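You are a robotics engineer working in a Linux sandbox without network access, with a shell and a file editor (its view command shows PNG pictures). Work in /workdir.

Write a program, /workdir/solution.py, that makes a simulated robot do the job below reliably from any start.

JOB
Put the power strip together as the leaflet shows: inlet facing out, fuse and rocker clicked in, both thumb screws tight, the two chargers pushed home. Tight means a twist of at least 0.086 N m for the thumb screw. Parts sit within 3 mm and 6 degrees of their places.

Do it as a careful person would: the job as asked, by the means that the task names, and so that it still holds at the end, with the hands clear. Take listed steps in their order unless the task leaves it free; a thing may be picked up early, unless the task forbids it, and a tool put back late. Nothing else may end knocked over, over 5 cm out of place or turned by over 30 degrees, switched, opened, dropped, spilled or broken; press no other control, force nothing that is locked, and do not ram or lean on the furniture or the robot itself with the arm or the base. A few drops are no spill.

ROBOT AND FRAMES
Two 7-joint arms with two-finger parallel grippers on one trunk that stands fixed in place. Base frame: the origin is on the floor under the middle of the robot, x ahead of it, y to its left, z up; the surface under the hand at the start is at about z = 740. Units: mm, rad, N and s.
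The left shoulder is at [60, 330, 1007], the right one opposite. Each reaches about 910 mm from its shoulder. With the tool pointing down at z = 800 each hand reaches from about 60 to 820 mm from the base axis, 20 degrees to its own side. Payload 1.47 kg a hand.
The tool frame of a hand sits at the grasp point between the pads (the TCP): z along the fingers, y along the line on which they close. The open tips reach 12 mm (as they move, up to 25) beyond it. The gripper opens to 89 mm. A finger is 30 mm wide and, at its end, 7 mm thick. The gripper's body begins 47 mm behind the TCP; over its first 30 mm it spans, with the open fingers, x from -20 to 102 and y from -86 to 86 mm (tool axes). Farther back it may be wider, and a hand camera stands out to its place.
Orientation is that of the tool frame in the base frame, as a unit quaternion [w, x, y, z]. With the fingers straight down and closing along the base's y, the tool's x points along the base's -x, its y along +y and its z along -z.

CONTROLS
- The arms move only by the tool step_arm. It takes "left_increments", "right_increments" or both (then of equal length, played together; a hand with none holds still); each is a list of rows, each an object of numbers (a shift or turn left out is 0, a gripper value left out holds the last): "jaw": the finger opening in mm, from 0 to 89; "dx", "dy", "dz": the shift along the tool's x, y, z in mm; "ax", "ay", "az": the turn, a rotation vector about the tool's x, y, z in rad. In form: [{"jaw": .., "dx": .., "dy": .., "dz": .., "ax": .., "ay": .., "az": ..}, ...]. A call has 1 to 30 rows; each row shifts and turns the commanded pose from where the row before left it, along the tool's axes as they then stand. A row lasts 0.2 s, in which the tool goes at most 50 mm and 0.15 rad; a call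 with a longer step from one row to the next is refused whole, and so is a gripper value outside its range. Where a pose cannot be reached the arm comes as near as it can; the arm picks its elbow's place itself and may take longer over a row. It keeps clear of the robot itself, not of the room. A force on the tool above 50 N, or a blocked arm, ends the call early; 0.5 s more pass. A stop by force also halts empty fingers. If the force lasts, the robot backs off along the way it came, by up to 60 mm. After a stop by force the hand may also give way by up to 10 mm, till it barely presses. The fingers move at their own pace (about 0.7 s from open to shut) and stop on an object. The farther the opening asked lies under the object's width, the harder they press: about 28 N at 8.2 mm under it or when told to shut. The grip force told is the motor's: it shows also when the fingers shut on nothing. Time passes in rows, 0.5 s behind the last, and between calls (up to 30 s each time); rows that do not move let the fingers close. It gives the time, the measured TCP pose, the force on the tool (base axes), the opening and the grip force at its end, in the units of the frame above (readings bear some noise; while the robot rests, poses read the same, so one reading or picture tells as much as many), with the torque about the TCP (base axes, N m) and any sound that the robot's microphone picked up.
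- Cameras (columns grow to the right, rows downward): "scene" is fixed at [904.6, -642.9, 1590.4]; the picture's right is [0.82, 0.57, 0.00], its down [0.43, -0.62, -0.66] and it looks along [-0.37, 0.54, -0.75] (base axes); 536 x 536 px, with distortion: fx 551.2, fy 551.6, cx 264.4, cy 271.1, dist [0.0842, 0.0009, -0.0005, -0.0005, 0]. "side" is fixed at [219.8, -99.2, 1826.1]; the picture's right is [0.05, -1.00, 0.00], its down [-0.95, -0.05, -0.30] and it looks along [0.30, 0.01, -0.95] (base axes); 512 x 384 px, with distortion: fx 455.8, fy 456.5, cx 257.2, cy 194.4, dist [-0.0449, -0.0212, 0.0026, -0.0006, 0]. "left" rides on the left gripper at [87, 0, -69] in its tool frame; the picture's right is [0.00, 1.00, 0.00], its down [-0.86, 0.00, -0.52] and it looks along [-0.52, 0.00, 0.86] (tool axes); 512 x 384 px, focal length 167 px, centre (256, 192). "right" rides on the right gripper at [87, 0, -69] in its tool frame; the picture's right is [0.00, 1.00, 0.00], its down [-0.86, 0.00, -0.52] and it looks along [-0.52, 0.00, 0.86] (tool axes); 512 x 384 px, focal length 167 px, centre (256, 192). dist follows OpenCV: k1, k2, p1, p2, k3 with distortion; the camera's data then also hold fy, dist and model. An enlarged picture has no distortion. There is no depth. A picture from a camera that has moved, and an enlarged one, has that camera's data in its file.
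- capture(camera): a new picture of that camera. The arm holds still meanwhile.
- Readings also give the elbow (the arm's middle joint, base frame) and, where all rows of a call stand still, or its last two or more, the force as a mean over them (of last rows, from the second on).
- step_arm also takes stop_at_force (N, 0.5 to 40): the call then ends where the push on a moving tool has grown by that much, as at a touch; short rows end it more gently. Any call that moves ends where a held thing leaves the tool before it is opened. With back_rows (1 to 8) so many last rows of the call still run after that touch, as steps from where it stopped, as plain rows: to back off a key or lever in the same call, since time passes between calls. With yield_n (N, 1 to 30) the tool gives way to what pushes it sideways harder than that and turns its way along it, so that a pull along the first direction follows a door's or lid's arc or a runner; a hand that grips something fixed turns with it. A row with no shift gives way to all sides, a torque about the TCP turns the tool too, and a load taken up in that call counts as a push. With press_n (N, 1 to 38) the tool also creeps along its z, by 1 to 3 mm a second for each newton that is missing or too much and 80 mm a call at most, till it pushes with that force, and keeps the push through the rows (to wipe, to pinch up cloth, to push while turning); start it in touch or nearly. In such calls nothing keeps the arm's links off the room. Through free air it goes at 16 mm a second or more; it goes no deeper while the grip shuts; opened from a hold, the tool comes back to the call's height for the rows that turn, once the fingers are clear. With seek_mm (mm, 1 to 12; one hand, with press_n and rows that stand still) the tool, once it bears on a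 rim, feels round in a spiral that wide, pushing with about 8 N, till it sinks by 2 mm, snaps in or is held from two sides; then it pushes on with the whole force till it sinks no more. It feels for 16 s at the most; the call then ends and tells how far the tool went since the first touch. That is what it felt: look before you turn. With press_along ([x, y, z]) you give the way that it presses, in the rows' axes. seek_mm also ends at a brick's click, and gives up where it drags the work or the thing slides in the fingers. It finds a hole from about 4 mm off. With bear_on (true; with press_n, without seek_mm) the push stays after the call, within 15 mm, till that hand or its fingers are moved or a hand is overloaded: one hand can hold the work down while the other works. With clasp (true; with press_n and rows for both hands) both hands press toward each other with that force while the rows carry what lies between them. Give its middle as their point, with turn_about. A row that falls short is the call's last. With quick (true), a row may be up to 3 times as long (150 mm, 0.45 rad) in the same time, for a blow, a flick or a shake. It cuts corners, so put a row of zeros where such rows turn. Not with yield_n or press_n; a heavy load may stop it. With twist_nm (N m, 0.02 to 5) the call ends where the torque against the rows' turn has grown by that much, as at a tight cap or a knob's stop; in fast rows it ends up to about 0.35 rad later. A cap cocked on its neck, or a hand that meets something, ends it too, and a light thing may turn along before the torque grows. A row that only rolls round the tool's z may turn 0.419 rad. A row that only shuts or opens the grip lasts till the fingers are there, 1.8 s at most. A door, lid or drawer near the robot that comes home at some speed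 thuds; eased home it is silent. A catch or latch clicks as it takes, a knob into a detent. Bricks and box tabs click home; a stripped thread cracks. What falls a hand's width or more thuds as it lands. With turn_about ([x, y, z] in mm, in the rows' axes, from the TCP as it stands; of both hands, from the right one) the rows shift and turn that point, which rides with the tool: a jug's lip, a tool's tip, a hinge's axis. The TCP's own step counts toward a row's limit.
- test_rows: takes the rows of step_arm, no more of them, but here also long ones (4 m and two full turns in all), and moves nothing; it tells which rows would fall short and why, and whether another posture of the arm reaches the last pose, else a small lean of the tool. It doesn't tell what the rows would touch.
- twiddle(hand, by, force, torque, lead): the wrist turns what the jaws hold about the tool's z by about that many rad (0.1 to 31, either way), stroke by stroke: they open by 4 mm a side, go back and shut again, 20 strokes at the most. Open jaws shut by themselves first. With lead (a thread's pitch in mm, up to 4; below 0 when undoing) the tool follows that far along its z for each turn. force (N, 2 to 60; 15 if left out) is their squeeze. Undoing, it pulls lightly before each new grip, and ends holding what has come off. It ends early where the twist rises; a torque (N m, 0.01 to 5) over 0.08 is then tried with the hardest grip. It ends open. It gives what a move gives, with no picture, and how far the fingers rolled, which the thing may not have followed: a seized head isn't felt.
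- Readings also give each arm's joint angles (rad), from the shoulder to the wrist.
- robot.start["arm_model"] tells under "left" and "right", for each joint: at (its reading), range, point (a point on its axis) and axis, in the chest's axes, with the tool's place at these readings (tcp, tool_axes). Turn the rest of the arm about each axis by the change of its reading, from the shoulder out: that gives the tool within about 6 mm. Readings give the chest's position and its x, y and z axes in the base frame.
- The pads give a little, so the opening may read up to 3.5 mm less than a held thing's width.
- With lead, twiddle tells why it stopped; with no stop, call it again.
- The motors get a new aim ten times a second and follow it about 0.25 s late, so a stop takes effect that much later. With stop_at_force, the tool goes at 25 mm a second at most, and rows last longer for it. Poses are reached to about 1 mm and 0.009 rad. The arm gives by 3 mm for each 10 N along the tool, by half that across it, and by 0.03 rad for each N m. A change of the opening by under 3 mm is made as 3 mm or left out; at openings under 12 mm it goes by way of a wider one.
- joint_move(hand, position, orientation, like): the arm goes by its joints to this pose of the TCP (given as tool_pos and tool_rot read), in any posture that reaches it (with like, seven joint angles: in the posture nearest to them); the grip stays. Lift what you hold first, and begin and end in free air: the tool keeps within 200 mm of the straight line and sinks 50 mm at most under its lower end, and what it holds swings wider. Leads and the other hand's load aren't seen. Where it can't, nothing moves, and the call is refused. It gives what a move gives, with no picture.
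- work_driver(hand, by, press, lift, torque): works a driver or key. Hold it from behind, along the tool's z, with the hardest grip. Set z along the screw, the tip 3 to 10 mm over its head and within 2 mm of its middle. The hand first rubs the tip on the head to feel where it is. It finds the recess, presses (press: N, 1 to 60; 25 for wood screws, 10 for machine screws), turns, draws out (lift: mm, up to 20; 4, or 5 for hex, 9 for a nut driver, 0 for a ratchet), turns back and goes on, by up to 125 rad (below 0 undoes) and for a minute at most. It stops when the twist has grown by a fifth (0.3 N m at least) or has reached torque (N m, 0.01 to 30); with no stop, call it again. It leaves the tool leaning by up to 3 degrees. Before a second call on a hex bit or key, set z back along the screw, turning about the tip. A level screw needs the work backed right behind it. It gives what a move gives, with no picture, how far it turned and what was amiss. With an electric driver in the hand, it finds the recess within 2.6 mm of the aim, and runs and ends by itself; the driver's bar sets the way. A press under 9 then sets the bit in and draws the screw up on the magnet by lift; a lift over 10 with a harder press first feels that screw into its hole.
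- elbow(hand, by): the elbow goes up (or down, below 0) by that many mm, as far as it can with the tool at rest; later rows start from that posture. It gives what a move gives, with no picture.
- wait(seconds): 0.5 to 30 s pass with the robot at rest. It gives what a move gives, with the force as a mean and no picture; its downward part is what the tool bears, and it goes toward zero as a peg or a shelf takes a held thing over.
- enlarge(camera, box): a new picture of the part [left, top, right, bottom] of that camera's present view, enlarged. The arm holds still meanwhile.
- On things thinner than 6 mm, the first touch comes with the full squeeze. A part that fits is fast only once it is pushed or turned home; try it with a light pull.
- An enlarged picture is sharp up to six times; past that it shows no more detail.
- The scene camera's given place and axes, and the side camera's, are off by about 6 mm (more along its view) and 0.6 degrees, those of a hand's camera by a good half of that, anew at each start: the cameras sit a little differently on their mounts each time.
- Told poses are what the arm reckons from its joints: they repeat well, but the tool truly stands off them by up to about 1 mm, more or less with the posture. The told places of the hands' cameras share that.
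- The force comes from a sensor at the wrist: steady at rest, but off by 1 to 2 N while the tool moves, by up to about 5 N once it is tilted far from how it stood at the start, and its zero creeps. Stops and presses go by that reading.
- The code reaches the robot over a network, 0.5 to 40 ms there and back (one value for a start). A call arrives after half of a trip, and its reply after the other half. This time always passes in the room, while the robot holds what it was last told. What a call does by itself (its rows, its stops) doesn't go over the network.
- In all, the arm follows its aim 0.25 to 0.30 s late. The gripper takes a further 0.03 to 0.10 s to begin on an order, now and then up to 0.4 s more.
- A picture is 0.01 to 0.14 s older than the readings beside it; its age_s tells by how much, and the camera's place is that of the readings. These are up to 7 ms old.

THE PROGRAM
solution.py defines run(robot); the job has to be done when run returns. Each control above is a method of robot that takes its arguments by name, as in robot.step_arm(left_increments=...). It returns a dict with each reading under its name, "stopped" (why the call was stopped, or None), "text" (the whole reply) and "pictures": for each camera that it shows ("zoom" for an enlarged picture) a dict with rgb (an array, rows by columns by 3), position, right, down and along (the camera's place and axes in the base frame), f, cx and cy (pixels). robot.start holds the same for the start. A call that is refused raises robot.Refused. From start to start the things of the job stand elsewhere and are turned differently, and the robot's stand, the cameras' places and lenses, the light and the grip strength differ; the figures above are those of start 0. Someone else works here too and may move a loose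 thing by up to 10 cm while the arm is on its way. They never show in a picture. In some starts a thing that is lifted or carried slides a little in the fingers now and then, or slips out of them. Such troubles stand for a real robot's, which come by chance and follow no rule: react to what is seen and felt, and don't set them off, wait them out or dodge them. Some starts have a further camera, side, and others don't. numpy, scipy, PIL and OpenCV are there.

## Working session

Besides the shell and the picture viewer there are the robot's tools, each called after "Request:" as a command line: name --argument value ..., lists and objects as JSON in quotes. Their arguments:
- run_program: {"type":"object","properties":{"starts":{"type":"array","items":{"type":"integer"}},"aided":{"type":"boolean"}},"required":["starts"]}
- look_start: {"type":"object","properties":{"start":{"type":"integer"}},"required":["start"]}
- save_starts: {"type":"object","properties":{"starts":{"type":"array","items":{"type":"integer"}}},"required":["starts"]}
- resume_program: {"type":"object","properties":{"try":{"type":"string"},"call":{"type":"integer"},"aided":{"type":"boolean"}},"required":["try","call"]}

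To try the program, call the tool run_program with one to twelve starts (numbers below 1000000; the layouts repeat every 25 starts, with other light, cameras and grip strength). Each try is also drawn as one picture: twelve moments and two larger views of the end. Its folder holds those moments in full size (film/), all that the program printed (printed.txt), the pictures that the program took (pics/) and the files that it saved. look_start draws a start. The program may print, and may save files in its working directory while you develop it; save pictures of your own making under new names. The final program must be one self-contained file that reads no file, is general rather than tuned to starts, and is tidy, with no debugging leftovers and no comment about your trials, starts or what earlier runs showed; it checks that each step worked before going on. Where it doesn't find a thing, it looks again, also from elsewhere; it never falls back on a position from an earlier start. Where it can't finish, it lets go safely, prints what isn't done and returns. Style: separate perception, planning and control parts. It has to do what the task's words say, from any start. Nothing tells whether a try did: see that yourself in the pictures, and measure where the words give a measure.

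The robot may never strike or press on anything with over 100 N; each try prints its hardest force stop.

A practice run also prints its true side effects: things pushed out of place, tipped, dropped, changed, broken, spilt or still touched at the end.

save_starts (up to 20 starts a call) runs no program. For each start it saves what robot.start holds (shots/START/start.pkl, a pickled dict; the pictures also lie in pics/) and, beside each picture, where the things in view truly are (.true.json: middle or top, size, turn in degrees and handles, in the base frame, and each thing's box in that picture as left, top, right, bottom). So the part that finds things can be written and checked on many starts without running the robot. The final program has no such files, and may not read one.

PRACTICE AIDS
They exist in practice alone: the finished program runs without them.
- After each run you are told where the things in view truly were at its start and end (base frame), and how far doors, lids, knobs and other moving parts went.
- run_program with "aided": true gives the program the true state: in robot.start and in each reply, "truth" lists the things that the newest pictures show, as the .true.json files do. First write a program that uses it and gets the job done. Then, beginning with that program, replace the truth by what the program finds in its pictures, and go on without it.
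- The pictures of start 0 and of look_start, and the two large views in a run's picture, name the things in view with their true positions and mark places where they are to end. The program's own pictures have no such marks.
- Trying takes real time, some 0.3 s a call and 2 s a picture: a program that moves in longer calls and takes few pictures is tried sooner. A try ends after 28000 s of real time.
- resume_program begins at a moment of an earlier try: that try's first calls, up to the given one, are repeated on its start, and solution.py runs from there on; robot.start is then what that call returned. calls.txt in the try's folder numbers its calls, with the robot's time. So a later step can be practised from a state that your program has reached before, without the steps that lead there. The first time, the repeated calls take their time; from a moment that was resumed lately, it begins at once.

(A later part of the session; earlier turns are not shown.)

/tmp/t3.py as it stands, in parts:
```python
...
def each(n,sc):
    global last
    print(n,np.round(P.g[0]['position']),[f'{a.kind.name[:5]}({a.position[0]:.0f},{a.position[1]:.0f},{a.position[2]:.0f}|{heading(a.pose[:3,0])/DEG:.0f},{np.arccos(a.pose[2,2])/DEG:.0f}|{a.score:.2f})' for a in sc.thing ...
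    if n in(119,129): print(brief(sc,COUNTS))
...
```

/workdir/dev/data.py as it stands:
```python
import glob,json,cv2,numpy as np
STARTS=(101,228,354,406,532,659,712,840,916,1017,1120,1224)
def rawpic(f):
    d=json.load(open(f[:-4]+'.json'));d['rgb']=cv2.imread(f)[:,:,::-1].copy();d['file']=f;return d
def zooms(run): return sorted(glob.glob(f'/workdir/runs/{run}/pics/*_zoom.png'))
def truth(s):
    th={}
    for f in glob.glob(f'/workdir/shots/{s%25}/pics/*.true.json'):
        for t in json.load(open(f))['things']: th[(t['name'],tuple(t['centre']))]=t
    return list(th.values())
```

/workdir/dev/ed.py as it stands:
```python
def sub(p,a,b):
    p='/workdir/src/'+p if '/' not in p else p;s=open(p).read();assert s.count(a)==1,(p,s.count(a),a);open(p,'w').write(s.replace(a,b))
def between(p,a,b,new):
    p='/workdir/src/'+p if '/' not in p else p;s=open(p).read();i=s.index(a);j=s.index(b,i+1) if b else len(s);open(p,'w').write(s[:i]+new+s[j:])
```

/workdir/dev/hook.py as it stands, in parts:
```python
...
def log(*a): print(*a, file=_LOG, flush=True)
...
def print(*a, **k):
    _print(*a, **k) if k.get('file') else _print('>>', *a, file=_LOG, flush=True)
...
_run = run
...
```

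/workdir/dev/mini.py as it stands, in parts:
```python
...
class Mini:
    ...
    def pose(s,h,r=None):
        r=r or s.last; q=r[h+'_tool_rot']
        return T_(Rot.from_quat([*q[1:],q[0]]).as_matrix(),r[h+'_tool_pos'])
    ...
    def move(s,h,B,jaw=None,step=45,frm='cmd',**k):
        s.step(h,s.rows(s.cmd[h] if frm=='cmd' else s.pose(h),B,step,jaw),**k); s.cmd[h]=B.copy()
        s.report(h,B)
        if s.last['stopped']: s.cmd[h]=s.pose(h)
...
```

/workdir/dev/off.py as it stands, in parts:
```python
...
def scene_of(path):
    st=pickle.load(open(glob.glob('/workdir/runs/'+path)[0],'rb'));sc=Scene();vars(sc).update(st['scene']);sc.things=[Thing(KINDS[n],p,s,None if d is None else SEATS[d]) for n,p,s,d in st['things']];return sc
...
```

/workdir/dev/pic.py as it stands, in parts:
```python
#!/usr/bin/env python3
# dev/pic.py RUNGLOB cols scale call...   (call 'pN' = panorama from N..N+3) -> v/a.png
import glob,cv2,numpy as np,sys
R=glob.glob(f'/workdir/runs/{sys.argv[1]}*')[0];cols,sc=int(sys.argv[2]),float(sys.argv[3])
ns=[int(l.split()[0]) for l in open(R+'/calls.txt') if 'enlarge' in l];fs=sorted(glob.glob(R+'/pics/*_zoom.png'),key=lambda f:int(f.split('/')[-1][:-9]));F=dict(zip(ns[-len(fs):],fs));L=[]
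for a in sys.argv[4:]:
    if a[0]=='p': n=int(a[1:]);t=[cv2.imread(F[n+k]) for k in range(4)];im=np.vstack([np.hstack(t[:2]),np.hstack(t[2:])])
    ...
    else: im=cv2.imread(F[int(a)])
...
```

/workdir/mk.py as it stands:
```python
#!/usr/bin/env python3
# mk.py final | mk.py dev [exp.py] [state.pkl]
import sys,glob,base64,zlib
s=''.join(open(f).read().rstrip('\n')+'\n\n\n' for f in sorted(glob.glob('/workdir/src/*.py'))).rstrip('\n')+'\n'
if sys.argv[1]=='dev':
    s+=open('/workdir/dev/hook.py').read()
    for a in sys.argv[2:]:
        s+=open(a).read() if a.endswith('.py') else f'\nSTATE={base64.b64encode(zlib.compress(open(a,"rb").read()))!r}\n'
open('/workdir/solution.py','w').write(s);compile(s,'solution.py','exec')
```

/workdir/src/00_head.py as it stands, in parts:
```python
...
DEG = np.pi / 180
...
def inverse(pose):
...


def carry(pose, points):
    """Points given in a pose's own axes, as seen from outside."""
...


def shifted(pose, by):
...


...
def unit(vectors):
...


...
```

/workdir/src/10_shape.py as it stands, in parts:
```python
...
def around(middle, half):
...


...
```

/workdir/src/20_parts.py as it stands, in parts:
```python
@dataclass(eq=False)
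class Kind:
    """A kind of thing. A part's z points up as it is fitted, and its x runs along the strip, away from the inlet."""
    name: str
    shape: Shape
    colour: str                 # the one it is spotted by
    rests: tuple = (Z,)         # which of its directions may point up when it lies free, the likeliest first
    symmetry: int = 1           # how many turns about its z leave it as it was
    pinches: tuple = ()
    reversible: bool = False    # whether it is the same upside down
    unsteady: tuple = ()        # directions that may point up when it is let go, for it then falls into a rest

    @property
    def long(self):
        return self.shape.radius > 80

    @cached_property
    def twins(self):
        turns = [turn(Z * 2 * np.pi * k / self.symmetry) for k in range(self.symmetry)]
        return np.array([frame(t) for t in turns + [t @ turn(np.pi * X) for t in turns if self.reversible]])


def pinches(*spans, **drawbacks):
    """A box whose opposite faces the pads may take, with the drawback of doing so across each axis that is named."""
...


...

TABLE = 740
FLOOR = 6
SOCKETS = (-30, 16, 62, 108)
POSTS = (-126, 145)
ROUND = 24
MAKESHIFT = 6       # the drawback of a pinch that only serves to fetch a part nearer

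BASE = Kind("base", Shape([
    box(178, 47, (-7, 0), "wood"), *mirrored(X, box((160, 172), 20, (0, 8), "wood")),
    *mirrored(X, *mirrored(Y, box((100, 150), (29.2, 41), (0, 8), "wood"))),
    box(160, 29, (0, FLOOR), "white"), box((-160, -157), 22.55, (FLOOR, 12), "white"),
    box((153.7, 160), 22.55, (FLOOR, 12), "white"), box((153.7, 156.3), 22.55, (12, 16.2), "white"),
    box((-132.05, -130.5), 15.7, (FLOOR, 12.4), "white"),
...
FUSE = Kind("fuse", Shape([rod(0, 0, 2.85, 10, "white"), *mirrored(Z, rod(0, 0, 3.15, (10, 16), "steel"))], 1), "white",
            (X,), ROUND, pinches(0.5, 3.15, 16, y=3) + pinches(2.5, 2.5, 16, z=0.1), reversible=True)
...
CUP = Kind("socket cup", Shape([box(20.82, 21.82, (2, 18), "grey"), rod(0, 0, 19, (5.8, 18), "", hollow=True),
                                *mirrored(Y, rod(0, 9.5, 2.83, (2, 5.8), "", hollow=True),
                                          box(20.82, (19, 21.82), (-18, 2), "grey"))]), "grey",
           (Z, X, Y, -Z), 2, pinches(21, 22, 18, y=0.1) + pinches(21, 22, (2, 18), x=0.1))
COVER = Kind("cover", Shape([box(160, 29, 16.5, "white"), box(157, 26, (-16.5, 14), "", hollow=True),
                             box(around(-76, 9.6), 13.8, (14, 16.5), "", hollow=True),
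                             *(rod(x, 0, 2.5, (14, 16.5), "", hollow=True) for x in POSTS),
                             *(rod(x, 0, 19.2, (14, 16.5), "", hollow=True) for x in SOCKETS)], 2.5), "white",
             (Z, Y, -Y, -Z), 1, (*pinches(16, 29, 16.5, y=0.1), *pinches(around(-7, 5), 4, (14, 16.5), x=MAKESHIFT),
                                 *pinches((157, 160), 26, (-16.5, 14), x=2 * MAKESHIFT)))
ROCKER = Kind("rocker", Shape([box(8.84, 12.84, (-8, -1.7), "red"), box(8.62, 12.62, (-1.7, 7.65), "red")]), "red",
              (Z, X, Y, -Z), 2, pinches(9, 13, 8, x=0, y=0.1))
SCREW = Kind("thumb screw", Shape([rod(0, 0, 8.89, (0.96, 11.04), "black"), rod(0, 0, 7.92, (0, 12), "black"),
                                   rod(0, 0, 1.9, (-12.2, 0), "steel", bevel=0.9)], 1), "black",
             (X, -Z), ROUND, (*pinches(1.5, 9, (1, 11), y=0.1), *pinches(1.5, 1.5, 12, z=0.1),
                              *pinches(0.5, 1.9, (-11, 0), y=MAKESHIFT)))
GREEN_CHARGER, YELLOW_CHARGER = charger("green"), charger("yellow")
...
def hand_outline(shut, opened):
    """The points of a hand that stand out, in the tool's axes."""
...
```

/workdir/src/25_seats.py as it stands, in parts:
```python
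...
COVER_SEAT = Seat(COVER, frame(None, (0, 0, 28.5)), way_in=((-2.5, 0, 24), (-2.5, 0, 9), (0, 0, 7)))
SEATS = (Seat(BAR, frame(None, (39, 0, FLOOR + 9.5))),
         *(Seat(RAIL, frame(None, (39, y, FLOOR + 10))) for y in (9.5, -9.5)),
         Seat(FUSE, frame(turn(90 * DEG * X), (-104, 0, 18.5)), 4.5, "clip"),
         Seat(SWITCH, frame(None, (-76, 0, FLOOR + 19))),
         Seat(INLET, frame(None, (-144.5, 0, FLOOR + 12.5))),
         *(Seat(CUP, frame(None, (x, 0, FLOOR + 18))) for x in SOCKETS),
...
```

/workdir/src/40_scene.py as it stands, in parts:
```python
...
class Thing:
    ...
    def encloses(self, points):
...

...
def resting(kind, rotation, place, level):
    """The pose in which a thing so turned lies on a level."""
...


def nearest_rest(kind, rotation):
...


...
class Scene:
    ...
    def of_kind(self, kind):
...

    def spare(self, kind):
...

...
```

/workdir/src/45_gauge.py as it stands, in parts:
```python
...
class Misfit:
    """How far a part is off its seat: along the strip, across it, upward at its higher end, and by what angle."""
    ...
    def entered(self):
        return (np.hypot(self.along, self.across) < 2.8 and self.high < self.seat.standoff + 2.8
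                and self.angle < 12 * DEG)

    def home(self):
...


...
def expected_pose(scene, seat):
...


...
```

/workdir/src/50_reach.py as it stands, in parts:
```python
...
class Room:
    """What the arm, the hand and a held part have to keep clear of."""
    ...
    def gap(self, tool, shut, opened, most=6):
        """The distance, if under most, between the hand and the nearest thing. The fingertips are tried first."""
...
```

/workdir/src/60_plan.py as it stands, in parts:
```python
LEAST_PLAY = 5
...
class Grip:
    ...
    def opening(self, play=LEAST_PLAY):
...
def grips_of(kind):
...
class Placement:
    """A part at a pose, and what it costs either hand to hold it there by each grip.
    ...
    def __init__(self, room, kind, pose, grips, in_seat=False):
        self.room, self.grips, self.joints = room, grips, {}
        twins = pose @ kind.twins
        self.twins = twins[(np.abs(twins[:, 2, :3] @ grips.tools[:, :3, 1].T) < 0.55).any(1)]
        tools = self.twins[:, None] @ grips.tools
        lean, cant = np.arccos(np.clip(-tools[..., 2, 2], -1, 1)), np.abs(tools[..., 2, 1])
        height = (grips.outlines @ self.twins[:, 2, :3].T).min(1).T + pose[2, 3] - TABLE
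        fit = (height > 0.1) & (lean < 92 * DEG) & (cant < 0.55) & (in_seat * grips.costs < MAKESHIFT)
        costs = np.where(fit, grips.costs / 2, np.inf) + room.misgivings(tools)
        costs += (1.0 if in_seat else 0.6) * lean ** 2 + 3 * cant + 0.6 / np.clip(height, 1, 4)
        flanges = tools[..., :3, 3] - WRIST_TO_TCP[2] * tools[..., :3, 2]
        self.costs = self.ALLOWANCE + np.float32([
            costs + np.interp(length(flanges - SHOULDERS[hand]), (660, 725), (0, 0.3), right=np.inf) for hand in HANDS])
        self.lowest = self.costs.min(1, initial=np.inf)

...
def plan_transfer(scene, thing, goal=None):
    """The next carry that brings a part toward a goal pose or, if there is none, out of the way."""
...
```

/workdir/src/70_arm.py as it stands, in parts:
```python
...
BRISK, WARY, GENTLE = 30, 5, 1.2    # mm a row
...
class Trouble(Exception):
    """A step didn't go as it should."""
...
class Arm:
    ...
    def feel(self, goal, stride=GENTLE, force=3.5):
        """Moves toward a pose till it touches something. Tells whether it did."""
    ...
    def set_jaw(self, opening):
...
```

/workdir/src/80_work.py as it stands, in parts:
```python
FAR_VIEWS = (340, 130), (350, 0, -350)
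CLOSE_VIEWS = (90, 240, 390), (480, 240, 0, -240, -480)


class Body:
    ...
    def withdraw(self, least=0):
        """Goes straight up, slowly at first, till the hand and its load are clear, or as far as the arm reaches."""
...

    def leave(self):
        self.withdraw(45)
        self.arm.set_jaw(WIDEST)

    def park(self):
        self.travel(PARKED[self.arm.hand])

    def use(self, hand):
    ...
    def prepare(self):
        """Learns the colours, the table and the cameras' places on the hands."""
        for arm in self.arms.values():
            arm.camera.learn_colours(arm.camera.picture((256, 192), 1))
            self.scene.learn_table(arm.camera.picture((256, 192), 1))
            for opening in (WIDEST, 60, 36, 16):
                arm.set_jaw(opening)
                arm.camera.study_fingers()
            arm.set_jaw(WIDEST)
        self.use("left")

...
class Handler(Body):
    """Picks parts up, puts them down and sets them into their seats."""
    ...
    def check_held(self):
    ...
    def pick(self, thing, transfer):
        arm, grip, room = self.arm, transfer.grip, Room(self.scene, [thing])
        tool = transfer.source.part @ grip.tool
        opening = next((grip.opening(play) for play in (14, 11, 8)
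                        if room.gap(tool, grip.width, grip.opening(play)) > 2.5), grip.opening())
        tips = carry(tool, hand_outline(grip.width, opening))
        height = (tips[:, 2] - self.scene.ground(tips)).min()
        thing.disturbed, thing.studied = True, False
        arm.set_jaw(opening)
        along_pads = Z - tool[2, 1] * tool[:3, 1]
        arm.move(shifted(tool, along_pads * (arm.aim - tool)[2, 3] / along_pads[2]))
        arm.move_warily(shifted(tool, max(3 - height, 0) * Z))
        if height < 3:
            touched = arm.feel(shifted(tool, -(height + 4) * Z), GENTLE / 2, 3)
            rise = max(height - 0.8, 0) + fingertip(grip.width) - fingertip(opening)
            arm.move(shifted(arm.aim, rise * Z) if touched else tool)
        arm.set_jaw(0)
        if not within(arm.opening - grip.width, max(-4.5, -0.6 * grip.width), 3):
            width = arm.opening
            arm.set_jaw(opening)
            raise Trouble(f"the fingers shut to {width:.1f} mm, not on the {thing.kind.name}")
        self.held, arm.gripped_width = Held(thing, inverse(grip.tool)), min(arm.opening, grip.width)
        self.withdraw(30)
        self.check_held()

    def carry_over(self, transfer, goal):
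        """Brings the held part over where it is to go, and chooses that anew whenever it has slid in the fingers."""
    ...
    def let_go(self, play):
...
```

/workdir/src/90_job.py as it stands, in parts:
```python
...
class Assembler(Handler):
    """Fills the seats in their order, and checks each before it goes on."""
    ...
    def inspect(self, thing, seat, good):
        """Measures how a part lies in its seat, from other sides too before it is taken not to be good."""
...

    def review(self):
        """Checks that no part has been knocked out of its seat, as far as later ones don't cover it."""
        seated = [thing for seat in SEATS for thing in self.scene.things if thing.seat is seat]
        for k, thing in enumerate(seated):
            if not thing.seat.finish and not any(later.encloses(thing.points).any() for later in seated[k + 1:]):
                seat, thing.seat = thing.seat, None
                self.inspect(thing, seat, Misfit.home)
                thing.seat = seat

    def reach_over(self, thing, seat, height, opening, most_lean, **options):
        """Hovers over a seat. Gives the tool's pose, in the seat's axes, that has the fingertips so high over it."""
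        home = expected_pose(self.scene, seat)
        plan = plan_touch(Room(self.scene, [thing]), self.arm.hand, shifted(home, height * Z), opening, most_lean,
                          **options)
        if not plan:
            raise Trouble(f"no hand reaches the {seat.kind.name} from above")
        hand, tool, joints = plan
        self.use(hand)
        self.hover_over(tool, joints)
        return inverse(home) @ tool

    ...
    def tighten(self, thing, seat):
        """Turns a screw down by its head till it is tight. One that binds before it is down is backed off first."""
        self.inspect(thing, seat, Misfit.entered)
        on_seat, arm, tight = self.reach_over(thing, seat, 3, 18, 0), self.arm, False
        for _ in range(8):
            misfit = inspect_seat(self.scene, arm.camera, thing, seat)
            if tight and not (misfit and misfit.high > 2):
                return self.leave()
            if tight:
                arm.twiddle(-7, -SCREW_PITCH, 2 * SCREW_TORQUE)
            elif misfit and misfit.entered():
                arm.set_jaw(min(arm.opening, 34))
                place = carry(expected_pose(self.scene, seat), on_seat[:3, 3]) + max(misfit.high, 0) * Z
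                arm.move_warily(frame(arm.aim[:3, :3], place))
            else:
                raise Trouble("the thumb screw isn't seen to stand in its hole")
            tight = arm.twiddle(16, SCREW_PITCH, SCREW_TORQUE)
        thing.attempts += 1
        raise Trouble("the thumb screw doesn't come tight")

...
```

```bash
cd /workdir && cat > /tmp/e1.py <<'E'
exec(open('dev/ed.py').read())
sub('20_parts.py','''             (Z, Y, -Y, -Z), 1, (*pinches(16, 29, 16.5, y=0.1), *pinches(around(-7, 5), 4, (14, 16.5), x=MAKESHIFT),
                                 *pinches((157, 160), 26, (-16.5, 14), x=2 * MAKESHIFT)))
''','''             (Z, Y, -Y, -Z), 1, (*pinches(16, 29, 16.5, y=0.1), *pinches(16, (26, 29), 16.5, y=MAKESHIFT, z=MAKESHIFT),
                                 *pinches(16, (-29, -26), 16.5, y=MAKESHIFT, z=MAKESHIFT)),
             unsteady=tuple(unit(side + up * Z) for side in (Y, -Y) for up in (-0.18, 1.2)), most_cant=1)
''')
sub('20_parts.py','''for it then falls into a rest
''','''for it then falls into a rest
    most_cant: float = MOST_CANT
''')
sub('20_parts.py','''@dataclass(eq=False)
class Kind:''','''TABLE = 740
FLOOR = 6
SOCKETS = (-30, 16, 62, 108)
POSTS = (-126, 145)
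ROUND = 24
MAKESHIFT = 6       # the drawback of a pinch that only serves to fetch a part nearer or to turn it over
MOST_CANT = 0.55    # the slope (sine) of the line that the fingers close on, up to which a part falls free of them


@dataclass(eq=False)
class Kind:''')
sub('20_parts.py','''TABLE = 740
FLOOR = 6
SOCKETS = (-30, 16, 62, 108)
POSTS = (-126, 145)
ROUND = 24
MAKESHIFT = 6       # the drawback of a pinch that only serves to fetch a part nearer

''','')
sub('20_parts.py','''                              *pinches(0.5, 1.9, (-11, 0), y=MAKESHIFT)))''','''                              *pinches(0.5, 1.9, (-11, 0), y=MAKESHIFT), *pinches(7.9, 1.5, (0, 12), z=MAKESHIFT)))''')
sub('60_plan.py','''.T) < 0.55).any(1)]''','''.T) < kind.most_cant).any(1)]''')
sub('60_plan.py','''(cant < 0.55)''','''(cant < kind.most_cant)''')
sub('45_gauge.py','''        return (np.hypot(self.along, self.across) < 2.8 and self.high < self.seat.standoff + 2.8
                and self.angle < 12 * DEG)
''','''        """Whether it is ready to be driven home. For all but the fuse, it can only be so low in its hole."""
        return (np.hypot(self.along, self.across) < (2.8 if self.seat.kind is FUSE else 6)
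                and self.high < self.seat.standoff + 2.8 and self.angle < 12 * DEG)
''')
sub('80_work.py','''    def leave(self):
        self.withdraw(45)
''','''    def leave(self):
        """Goes clear and opens wide. A hand that lies on its side first draws its lower finger from under the part."""
        if abs(self.arm.aim[2, 1]) > MOST_CANT:
            with suppress(Trouble):
                self.arm.move(shifted(self.arm.aim, -32 * self.arm.aim[:3, 2]), WARY)
        self.withdraw(45)
''')
sub('80_work.py','''        arm.set_jaw(opening)
        along_pads = Z - tool[2, 1] * tool[:3, 1]
''','''        arm.set_jaw(opening)
        unladen, along_pads = arm.force[2], Z - tool[2, 1] * tool[:3, 1]
''')
sub('80_work.py','''        self.withdraw(30)
        self.check_held()

    def carry_over''','''        self.lift(unladen)

    def lift(self, unladen):
        """Raises the part just gripped. If its weight shows that more is coming along, it is left where it was."""
        arm, start = self.arm, self.arm.aim
        self.withdraw(30)
        if unladen - arm.force[2] > HEAVIEST:
            arm.feel(start, force=10)
            self.let_go(LEAST_PLAY)
            raise Trouble("the part is fast to something")
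        self.check_held()

    def carry_over''')
sub('80_work.py','''(480, 240, 0, -240, -480)
''','''(480, 240, 0, -240, -480)
HEAVIEST = 3.2      # N, more than any one part weighs
''')
sub('90_job.py','''                place = carry(expected_pose(self.scene, seat), on_seat[:3, 3]) + max(misfit.high, 0) * Z
''','''                place = thing.position + (on_seat[2, 3] - min(misfit.high, 0)) * Z
''')
between('90_job.py','    def review(self):','    def reach_over','''    def review(self):
        """Checks that no part still in view has been knocked out of its seat. If so, what lies over it comes out too."""
        seated = [thing for seat in SEATS for thing in self.scene.things if thing.seat is seat]
        for k, thing in enumerate(seated):
            stack = [later for later in seated[k:] if later.encloses(thing.points).any()]
            if not thing.seat.finish and len(stack) < 4 and all(later.kind is CUP for later in stack[1:]):
                try:
                    self.inspect(thing, thing.seat, Misfit.home)
                except Trouble:
                    for part in stack:
                        part.seat = None
                    raise

''')
E
python3 /tmp/e1.py; awk 'length>120{print FILENAME": "FNR}' src/*.py; head -5 src/20_parts.py; tail -3 src/10_shape.py; head -8 src/10_shape.py
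cat > /tmp/t1.py <<'E'
exec(open('/workdir/dev/off.py').read())
def show(sc,th,goal):
    t0=time.time();t=plan_transfer(sc,th,goal)
    if not t: print('  none',round(time.time()-t0,1));return
    a,b=t.source.part@t.grip.tool,t.target.part@t.grip.tool
    print('  ',t.hand,'w',t.grip.width,'gc',round(t.grip.cost,2),t.grip.tool[:3,3],'lean',np.degrees(np.arccos([-a[2,2],-b[2,2]])).round(),'cant',np.abs([a[2,1],b[2,1]]),'cost',round(t.cost,1),t.final,'to',t.target.part[:3,3],'up',t.target.part[2,:3],round(time.time()-t0,1));return t
for st in ('032*1550/state_10b.pkl','032*1550/state_10d.pkl','032*1557/state_10b.pkl','032*1557/state_10d.pkl','032*1558/state_10b.pkl','032*1572/state_10b.pkl','032*1572/state_10c.pkl'):
    sc=scene_of(st);th=sc.of_kind(COVER)[0];print(st,th.position,th.pose[2,:3])
    for _ in range(5):
        t=show(sc,th,expected_pose(sc,COVER_SEAT))
        if not t or t.final: break
        th.pose=resting(COVER,nearest_rest(COVER,t.target.part[:3,:3]),t.target.part[:3,3],TABLE)
print(len(grips_of(COVER).each),len(grips_of(SCREW).each))
for st in ('032*1563/state_plan634.pkl','032*1563/state_plan652.pkl'):
    sc=scene_of(st);th=sc.spare(SCREW)[0];print(st,th.position);show(sc,th,shifted(expected_pose(sc,SEATS[13]),5*Z))
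E
OMP_NUM_THREADS=1 python3 /tmp/t1.py
```

```text
src/90_job.py: 27
TABLE = 740
FLOOR = 6
SOCKETS = (-30, 16, 62, 108)
POSTS = (-126, 145)
ROUND = 24
        return np.split(np.vstack(rows), 2, axis=1)


# ======================================================================================================================
# Models
# ======================================================================================================================

@dataclass
class Solid:
    """A box or an upright cylinder. A hollow one is cut out of the solid that it lies in."""
    low: np.ndarray
032*1550/state_10b.pkl [714.96 -84.43 756.5 ] [-0. -0. -1.]
   right w 3.0 gc 6.4 [  0.    27.5  -14.44] lean [nan 80.] cant [0.   0.98] cost 28.5 False to [ 593.48 -342.96  771.46] up [ 0.    0.98 -0.18] 6.0
   right w 33.0 gc 6.74 [ 0.   34.95  0.  ] lean [ 0. 50.] cant [0.   0.77] cost 15.3 False to [ 589.02 -392.06  771.24] up [0.   0.64 0.77] 0.9
   right w 58.0 gc 0.53 [ 3.8   0.   14.17] lean [15. 15.] cant [0. 0.] cost 1.6 True to [586.21 -79.35 775.83] up [0. 0. 1.] 0.0
032*1550/state_10d.pkl [ 585.82 -373.5   756.5 ] [-0. -0. -1.]
   right w 3.0 gc 6.4 [  0.   -27.5  -14.44] lean [ 0. 80.] cant [0.   0.98] cost 28.5 False to [ 586.95 -375.64  771.46] up [ 0.   -0.98 -0.18] 1.0
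   right w 33.0 gc 6.74 [ -0.   -34.95   0.  ] lean [ 0. 50.] cant [0.   0.77] cost 15.5 False to [ 531.24 -389.49  771.24] up [ 0.   -0.64  0.77] 1.1
   right w 58.0 gc 0.53 [ 3.8   0.   14.17] lean [15. 15.] cant [0. 0.] cost 1.5 True to [585.69 -81.67 775.84] up [0. 0. 1.] 0.0
032*1557/state_10b.pkl [663.47  20.35 786.2 ] [-0.    0.61  0.79]
   left w 58.0 gc 0.53 [-3.8   0.   14.17] lean [40. 15.] cant [0.61 0.  ] cost 3.7 True to [685.46  19.15 775.85] up [0. 0. 1.] 0.0
032*1557/state_10d.pkl [520.48  17.42 769.  ] [-0. -1. -0.]
   right w 33.0 gc 6.74 [ -0.   -34.95   0.  ] lean [ 0. 50.] cant [0.   0.77] cost 15.2 False to [ 670.51 -311.24  771.24] up [ 0.   -0.64  0.77] 1.2
   right w 58.0 gc 0.53 [ 3.8   0.   14.17] lean [15. 15.] cant [0. 0.] cost 1.5 True to [684.25  18.72 775.98] up [ 0. -0.  1.] 0.0
032*1558/state_10b.pkl [ 644.5  -170.11  756.5 ] [ 0. -0. -1.]
   right w 3.0 gc 6.4 [  0.   -27.5  -14.44] lean [ 0. 80.] cant [0.   0.98] cost 28.6 False to [ 526.95 -475.64  771.46] up [ 0.   -0.98 -0.18] 1.1
   right w 33.0 gc 6.74 [ -0.   -34.95   0.  ] lean [ 0. 50.] cant [0.   0.77] cost 15.5 False to [ 527.16 -475.27  771.24] up [ 0.   -0.64  0.77] 1.1
   right w 58.0 gc 0.55 [ 8.41  0.   14.56] lean [30. 30.] cant [0. 0.] cost 1.8 True to [ 535.08 -180.46  775.89] up [-0.  0.  1.] 0.0
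032*1572/state_10b.pkl [ 452.15 -140.17  763.57] [-0.    0.26 -0.97]
   right w 3.0 gc 6.4 [  0.    27.5  -14.44] lean [15. 80.] cant [0.26 0.98] cost 29.3 False to [ 529.81 -430.69  771.46] up [ 0.    0.98 -0.18] 1.0
   right w 33.0 gc 6.74 [ 0.   34.95  0.  ] lean [ 0. 50.] cant [0.   0.77] cost 15.5 False to [ 549.02 -452.06  771.24] up [0.   0.64 0.77] 1.0
   right w 58.0 gc 0.61 [-10.41   0.    18.03] lean [30. 30.] cant [0. 0.] cost 1.9 True to [ 534.05 -128.44  775.5 ] up [-0. -0.  1.] 0.0
032*1572/state_10c.pkl [ 459.52 -542.43  756.54] [-0.  0. -1.]
   right w 3.0 gc 6.4 [  0.   -27.5  -14.44] lean [ 0. 80.] cant [0.   0.98] cost 28.6 False to [ 526.95 -435.64  771.46] up [ 0.   -0.98 -0.18] 1.0
   right w 33.0 gc 6.74 [ -0.   -34.95   0.  ] lean [ 0. 50.] cant [0.   0.77] cost 15.6 False to [ 527.16 -415.27  771.24] up [ 0.   -0.64  0.77] 1.0
   right w 58.0 gc 0.61 [-10.41   0.    18.03] lean [30. 30.] cant [0. 0.] cost 1.9 True to [ 533.69 -127.93  775.76] up [0. 0. 1.] 0.0
3987 4211
032*1563/state_plan634.pkl [ 635.58 -137.7   785.72]
  none 11.6
032*1563/state_plan652.pkl [ 630.21 -148.58  785.5 ]
  none 11.0/tmp/t1.py:6: RuntimeWarning: invalid value encountered in arccos
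  print('  ',t.hand,'w',t.grip.width,'gc',round(t.grip.cost,2),t.grip.tool[:3,3],'lean',np.degrees(np.arccos([-a[2,2],-b[2,2]])).round(),'cant',np.abs([a[2,1],b[2,1]]),'cost',round(t.cost,1),t.final,'to',t.target.part[:3,3],'up',t.target.part[2,:3],round(time.time()-t0,1));return t
```

```bash
cd /workdir && awk '/LETGO 13/{p=1} p' runs/032_start1563/log.txt | sed -n 8,22p | cut -c1-150; python3 dev/pic.py '032*1563' 3 0.7 630 632 634; cat > /tmp/t2.py <<'E'
exec(open('/workdir/dev/off.py').read())
sc=scene_of('032*1563/state_plan634.pkl');th=sc.spare(SCREW)[0];B=sc.of_kind(BASE)[0].pose
L=inverse(B)@th.pose;print(L, carry(L,6*Z))
room=Room(sc,[th]);G=grips_of(SCREW);P=Placement(room,SCREW,th.pose,G);out=[]
for tw,i in np.argwhere(np.isfinite(P.costs.min(0))):
    g=G.each[i];T=P.twins[tw]@g.tool
    if -T[2,2]<.6: continue
    low=carry(T,hand_outline(g.width,g.opening()))[:,2].min()
    if low>786: out.append((room.gap(T,g.width,g.opening()),low,g.width,g.cost,-T[2,2]))
out.sort(reverse=True);print(len(out));print(np.array(out[:10]))
E
OMP_NUM_THREADS=1 python3 /tmp/t2.py
```

```text
  #616 t1005.3 step r n5 j89.0  [ 630.6 -186.7  921.3] F [-2.5 -2.9 -2.4] w 88.9 0.0 
  #617 t1007.6 join r n0 j  [ 542.  -164.5  863.7] F [-0.6 -1.2  0.2] w 88.9 0.0 dq 0.02
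  #618 t1009.9 join r n0 j  [ 557.7 -186.1  987.5] F [-0.4  0.1  0. ] w 88.9 0.0 dq 0.13
  TRUE thumb screw [ 635. -138.  785.  -27.   90.]
  ident#623 green charger e0.66 c0.77 seen1.00 s0.55 [489. 128. 758.] [ 0.98 -0.   -0.17]
  ident#624 thumb screw e0.69 c1.00 seen0.51 s0.69 [ 635. -138.  788.] [ 1. -0.  0.]
  ident#625 thumb screw e0.68 c1.00 seen0.47 s0.68 [ 635. -138.  786.] [ 1. -0.  0.]
  ident#626 thumb screw e0.41 c0.28 seen0.63 s0.19 [ 428. -367.  750.] [ 1.   -0.    0.09]
  ident#627 thumb screw e0.32 c0.45 seen1.00 s0.19 [621.  -1. 807.] [ 0.99 -0.01 -0.15]
  ident#628 thumb screw e0.38 c0.41 seen0.94 s0.21 [621. -84. 800.] [ 1.   -0.   -0.06]
  #629 t1016.5 join r n0 j  [ 634.7 -136.4  901.7] F [-0.4  0.   0.5] w 88.9 0.1 dq 0.04
  #631 t1019.4 join r n0 j  [ 637.8 -137.9  901.3] F [0.2 0.1 0.4] w 88.9 0.0 dq 0.03
  #633 t1022.3 join r n0 j  [ 634.7 -140.7  901.9] F [-0.3 -0.1  0.5] w 88.9 0.3 dq 0.04
  fit#630 study thumb screw e0.63 c1.00 seen0.33 d [ 0.09  0.23 -1.95] [47.57 93.81  0.14] at [ 635.58 -137.7   785.72] 
  fit#632 study thumb screw e0.52 c1.00 seen0.37 d [ 0.09  0.23 -1.95] [47.57 93.81  0.14] at [ 635.58 -137.7   785.72] 
[[  0.43   0.12   0.89 108.97]
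 [  0.86   0.23  -0.45   0.83]
 [ -0.26   0.97  -0.    38.71]
 [  0.     0.     0.     1.  ]] [114.33  -1.86  38.7 ]
210
[[  0.   788.53  12.     9.27   0.86]
 [  0.   788.53  12.     9.27   0.86]
 [  0.   788.53  12.     9.27   0.86]
 [  0.   788.53  12.     9.27   0.86]
 [  0.   788.53  12.     9.27   0.87]
 [  0.   788.53  12.     9.27   0.87]
 [  0.   788.53  12.     9.27   0.87]
 [  0.   788.53  12.     9.27   0.87]
 [  0.   788.53  12.     9.9    0.86]
 [  0.   788.53  12.     9.9    0.86]]
```

View /workdir/v/a.png

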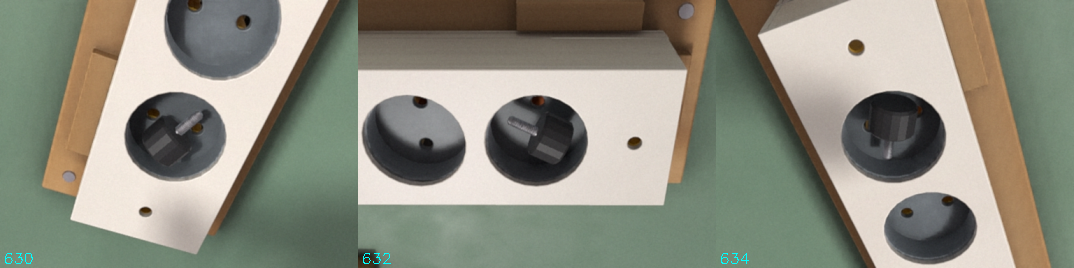

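```bash
cd /workdir && cat > /tmp/e2.py <<'E'
exec(open('dev/ed.py').read())
sub('20_parts.py',''', *pinches(7.9, 1.5, (0, 12), z=MAKESHIFT)))''','))')
sub('90_job.py','''"""Checks that no part still in view has been knocked out of its seat. If so, what lies over it comes out too."""''','''"""Checks that the parts still in view are in their seats. Cups over one that isn't have to come out too."""''')
E
python3 /tmp/e2.py; cat > exp/tumble.py <<'E'
# practice only: cover alone, let go beside the posts so that it tumbles
import zlib
_ins = Handler.insert; _n = [0]
def _ins2(s, seat, twin):
    _n[0] += 1
    if _n[0] <= 3:
        a = s.arm; d = (RNG.choice((-1, 1)) * RNG.uniform(24, 31), RNG.uniform(-10, 10), RNG.uniform(0, 40))
        with suppress(Trouble): a.move(shifted(a.aim, d))
        log('LETGO', 10, d); a.set_jaw(a.opening + 14); a.set_jaw(0)
        raise Trouble('let go on purpose')
    return _ins(s, seat, twin)
Handler.insert = _ins2
_os = Assembler.open_seats
Assembler.open_seats = lambda s: [a for a in _os(s) if a is COVER_SEAT]
def main(robot):
    global RNG
    RNG = np.random.default_rng(zlib.crc32(robot.start['pictures']['left']['rgb'].tobytes())); _run(robot)
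E
./mk.py dev exp/tumble.py
```

```text
(no output)
```

Request:
run_program --starts '[1550,1557,1558,1572]' --aided true

```text
start 1550: the program ran to its end; ended at 865 s after 812 calls; force stops 0; side effects: ps cup3 on the floor; ps cover on the floor; picture: runs/033_start1550/film.png
truly, at the start (base frame, mm): copper earth bar middle [568.0, 260.0, 757.0], turned -77.0 degrees; brass contact rail middle [642.0, 316.0, 758.0], turned 81.0 degrees; brass contact rail middle [711.0, 143.0, 750.0], turned 90.0 degrees; mains inlet middle [462.0, -21.0, 752.0], turned -15.0 degrees; switch block middle [437.0, 102.0, 759.0], turned -133.0 degrees; socket cup middle [448.0, -328.0, 758.0], turned -173.0 degrees; socket cup middle [453.0, -236.0, 758.0], turned -161.0 degrees; socket cup middle [459.0, -522.0, 758.0], turned -75.0 degrees; socket cup middle [604.0, -400.0, 758.0], turned -47.0 degrees; strip cover middle [697.0, -137.0, 756.0], turned -86.0 degrees; cartridge fuse middle [426.0, -68.0, 743.0], turned -92.0 degrees; red rocker middle [482.0, -145.0, 748.0], turned -1.0 degrees; thumb screw middle [748.0, 146.0, 749.0], turned -166.0 degrees; thumb screw middle [431.0, -156.0, 749.0], turned 62.0 degrees; green charger middle [821.0, 206.0, 758.0], turned -108.0 degrees; yellow charger middle [467.0, 40.0, 758.0], turned -10.0 degrees
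truly, at the end (base frame, mm): copper earth bar middle [568.0, 260.0, 757.0], turned -77.0 degrees; brass contact rail middle [642.0, 316.0, 758.0], turned 81.0 degrees; brass contact rail middle [720.0, 144.0, 750.0], turned 96.0 degrees; mains inlet middle [462.0, -21.0, 752.0], turned -15.0 degrees; switch block middle [437.0, 102.0, 759.0], turned -133.0 degrees; socket cup middle [449.0, -293.0, 758.0], turned 180.0 degrees; socket cup middle [453.0, -236.0, 758.0], turned -161.0 degrees; socket cup middle [103.0, -308.0, 22.0], turned -163.0 degrees; socket cup middle [616.0, -340.0, 758.0], turned -23.0 degrees; strip cover middle [-207.0, -459.0, 29.0], turned 147.0 degrees; cartridge fuse middle [426.0, -68.0, 743.0], turned -92.0 degrees; red rocker middle [482.0, -145.0, 748.0], turned -1.0 degrees; thumb screw middle [748.0, 146.0, 749.0], turned -166.0 degrees; thumb screw middle [431.0, -156.0, 749.0], turned 62.0 degrees; green charger middle [821.0, 206.0, 758.0], turned -108.0 degrees; yellow charger middle [467.0, 40.0, 758.0], turned -10.0 degrees

start 1557: the program ran to its end; ended at 345 s after 389 calls; force stops 0; side effects: none; picture: runs/033_start1557/film.png
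truly, at the start (base frame, mm): copper earth bar middle [722.0, 455.0, 757.0], turned 117.0 degrees; brass contact rail middle [861.0, 234.0, 750.0], turned 94.0 degrees; brass contact rail middle [763.0, 255.0, 758.0], turned -89.0 degrees; mains inlet middle [619.0, 119.0, 752.0], turned 63.0 degrees; switch block middle [527.0, 144.0, 759.0], turned -53.0 degrees; socket cup middle [766.0, -198.0, 758.0], turned -92.0 degrees; socket cup middle [601.0, -91.0, 758.0], turned -177.0 degrees; socket cup middle [608.0, -161.0, 758.0], turned 88.0 degrees; socket cup middle [800.0, -346.0, 758.0], turned 2.0 degrees; strip cover middle [838.0, -48.0, 756.0], turned -88.0 degrees; cartridge fuse middle [548.0, 88.0, 743.0], turned -68.0 degrees; red rocker middle [548.0, -251.0, 748.0], turned 179.0 degrees; thumb screw middle [699.0, 329.0, 757.0], turned -104.0 degrees; thumb screw middle [549.0, 463.0, 749.0], turned -108.0 degrees; green charger middle [533.0, 350.0, 758.0], turned -112.0 degrees; yellow charger middle [573.0, 218.0, 758.0], turned -34.0 degrees
truly, at the end (base frame, mm): copper earth bar middle [722.0, 455.0, 757.0], turned 117.0 degrees; brass contact rail middle [861.0, 234.0, 750.0], turned 94.0 degrees; brass contact rail middle [763.0, 255.0, 758.0], turned -89.0 degrees; mains inlet middle [619.0, 119.0, 752.0], turned 63.0 degrees; switch block middle [527.0, 144.0, 759.0], turned -53.0 degrees; socket cup middle [766.0, -198.0, 758.0], turned -92.0 degrees; socket cup middle [601.0, -91.0, 758.0], turned -177.0 degrees; socket cup middle [608.0, -161.0, 758.0], turned 88.0 degrees; socket cup middle [800.0, -346.0, 758.0], turned 2.0 degrees; strip cover middle [838.0, -48.0, 756.0], turned -88.0 degrees; cartridge fuse middle [548.0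, 88.0, 743.0], turned -68.0 degrees; red rocker middle [548.0, -251.0, 748.0], turned 179.0 degrees; thumb screw middle [699.0, 329.0, 757.0], turned -104.0 degrees; thumb screw middle [549.0, 463.0, 749.0], turned -108.0 degrees; green charger middle [533.0, 350.0, 758.0], turned -112.0 degrees; yellow charger middle [573.0, 218.0, 758.0], turned -34.0 degrees

start 1558: the program ran to its end; ended at 275 s after 278 calls; force stops 0; side effects: ps cover is still touched; picture: runs/033_start1558/film.png
truly, at the start (base frame, mm): copper earth bar middle [711.0, 158.0, 754.0], turned 152.0 degrees; brass contact rail middle [505.0, 23.0, 750.0], turned -2.0 degrees; brass contact rail middle [462.0, 321.0, 750.0], turned -152.0 degrees; mains inlet middle [388.0, 67.0, 752.0], turned 96.0 degrees; switch block middle [393.0, -266.0, 759.0], turned -149.0 degrees; socket cup middle [712.0, -528.0, 758.0], turned -45.0 degrees; socket cup middle [432.0, -578.0, 758.0], turned -135.0 degrees; socket cup middle [511.0, -465.0, 758.0], turned -125.0 degrees; socket cup middle [595.0, -418.0, 758.0], turned 101.0 degrees; strip cover middle [635.0, -177.0, 756.0], turned -97.0 degrees; cartridge fuse middle [374.0, -171.0, 743.0], turned -105.0 degrees; red rocker middle [471.0, -193.0, 748.0], turned 90.0 degrees; thumb screw middle [717.0, -132.0, 749.0], turned 148.0 degrees; thumb screw middle [506.0, 189.0, 757.0], turned 135.0 degrees; green charger middle [426.0, -56.0, 758.0], turned -31.0 degrees; yellow charger middle [679.0, 38.0, 758.0], turned -61.0 degrees
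truly, at the end (base frame, mm): copper earth bar middle [711.0, 158.0, 754.0], turned 152.0 degrees; brass contact rail middle [505.0, 23.0, 750.0], turned -2.0 degrees; brass contact rail middle [462.0, 321.0, 750.0], turned -152.0 degrees; mains inlet middle [388.0, 67.0, 752.0], turned 96.0 degrees; switch block middle [393.0, -266.0, 759.0], turned -149.0 degrees; socket cup middle [712.0, -528.0, 758.0], turned -45.0 degrees; socket cup middle [432.0, -578.0, 758.0], turned -135.0 degrees; socket cup middle [511.0, -465.0, 758.0], turned -125.0 degrees; socket cup middle [595.0, -418.0, 758.0], turned 101.0 degrees; strip cover middle [416.0, -750.0, 1316.0], turned 127.0 degrees; cartridge fuse middle [374.0, -171.0, 743.0], turned -105.0 degrees; red rocker middle [471.0, -193.0, 748.0], turned 90.0 degrees; thumb screw middle [717.0, -132.0, 749.0], turned 148.0 degrees; thumb screw middle [506.0, 189.0, 757.0], turned 135.0 degrees; green charger middle [426.0, -56.0, 758.0], turned -31.0 degrees; yellow charger middle [679.0, 38.0, 758.0], turned -61.0 degrees

start 1572: the program ran to its end; ended at 956 s after 649 calls; force stops 0; side effects: none; picture: runs/033_start1572/film.png
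truly, at the start (base frame, mm): copper earth bar middle [508.0, 330.0, 755.0], turned 94.0 degrees; brass contact rail middle [596.0, 188.0, 758.0], turned -92.0 degrees; brass contact rail middle [785.0, 223.0, 750.0], turned -146.0 degrees; mains inlet middle [387.0, 15.0, 752.0], turned 51.0 degrees; switch block middle [387.0, -283.0, 759.0], turned -151.0 degrees; socket cup middle [447.0, -505.0, 758.0], turned -148.0 degrees; socket cup middle [548.0, -405.0, 758.0], turned 4.0 degrees; socket cup middle [532.0, -549.0, 758.0], turned -162.0 degrees; socket cup middle [406.0, -353.0, 758.0], turned 48.0 degrees; strip cover middle [669.0, -130.0, 756.0], turned -91.0 degrees; cartridge fuse middle [437.0, -242.0, 743.0], turned -82.0 degrees; red rocker middle [436.0, 58.0, 748.0], turned 109.0 degrees; thumb screw middle [342.0, 41.0, 749.0], turned 106.0 degrees; thumb screw middle [605.0, -163.0, 749.0], turned 18.0 degrees; green charger middle [398.0, 190.0, 758.0], turned 78.0 degrees; yellow charger middle [401.0, -67.0, 758.0], turned -5.0 degrees
truly, at the end (base frame, mm): copper earth bar middle [508.0, 330.0, 755.0], turned 94.0 degrees; brass contact rail middle [596.0, 188.0, 758.0], turned -92.0 degrees; brass contact rail middle [785.0, 223.0, 750.0], turned -146.0 degrees; mains inlet middle [387.0, 15.0, 752.0], turned 51.0 degrees; switch block middle [351.0, -303.0, 759.0], turned 135.0 degrees; socket cup middle [447.0, -505.0, 758.0], turned -148.0 degrees; socket cup middle [548.0, -405.0, 758.0], turned 4.0 degrees; socket cup middle [532.0, -549.0, 758.0], turned -162.0 degrees; socket cup middle [406.0, -353.0, 758.0], turned 48.0 degrees; strip cover middle [427.0, -123.0, 771.0], turned -107.0 degrees; cartridge fuse middle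 [438.0, -254.0, 743.0], turned 98.0 degrees; red rocker middle [436.0, 58.0, 748.0], turned 109.0 degrees; thumb screw middle [342.0, 41.0, 749.0], turned 106.0 degrees; thumb screw middle [605.0, -163.0, 749.0], turned 18.0 degrees; green charger middle [398.0, 190.0, 758.0], turned 78.0 degrees; yellow charger middle [382.0, -60.0, 758.0], turned -13.0 degrees
```

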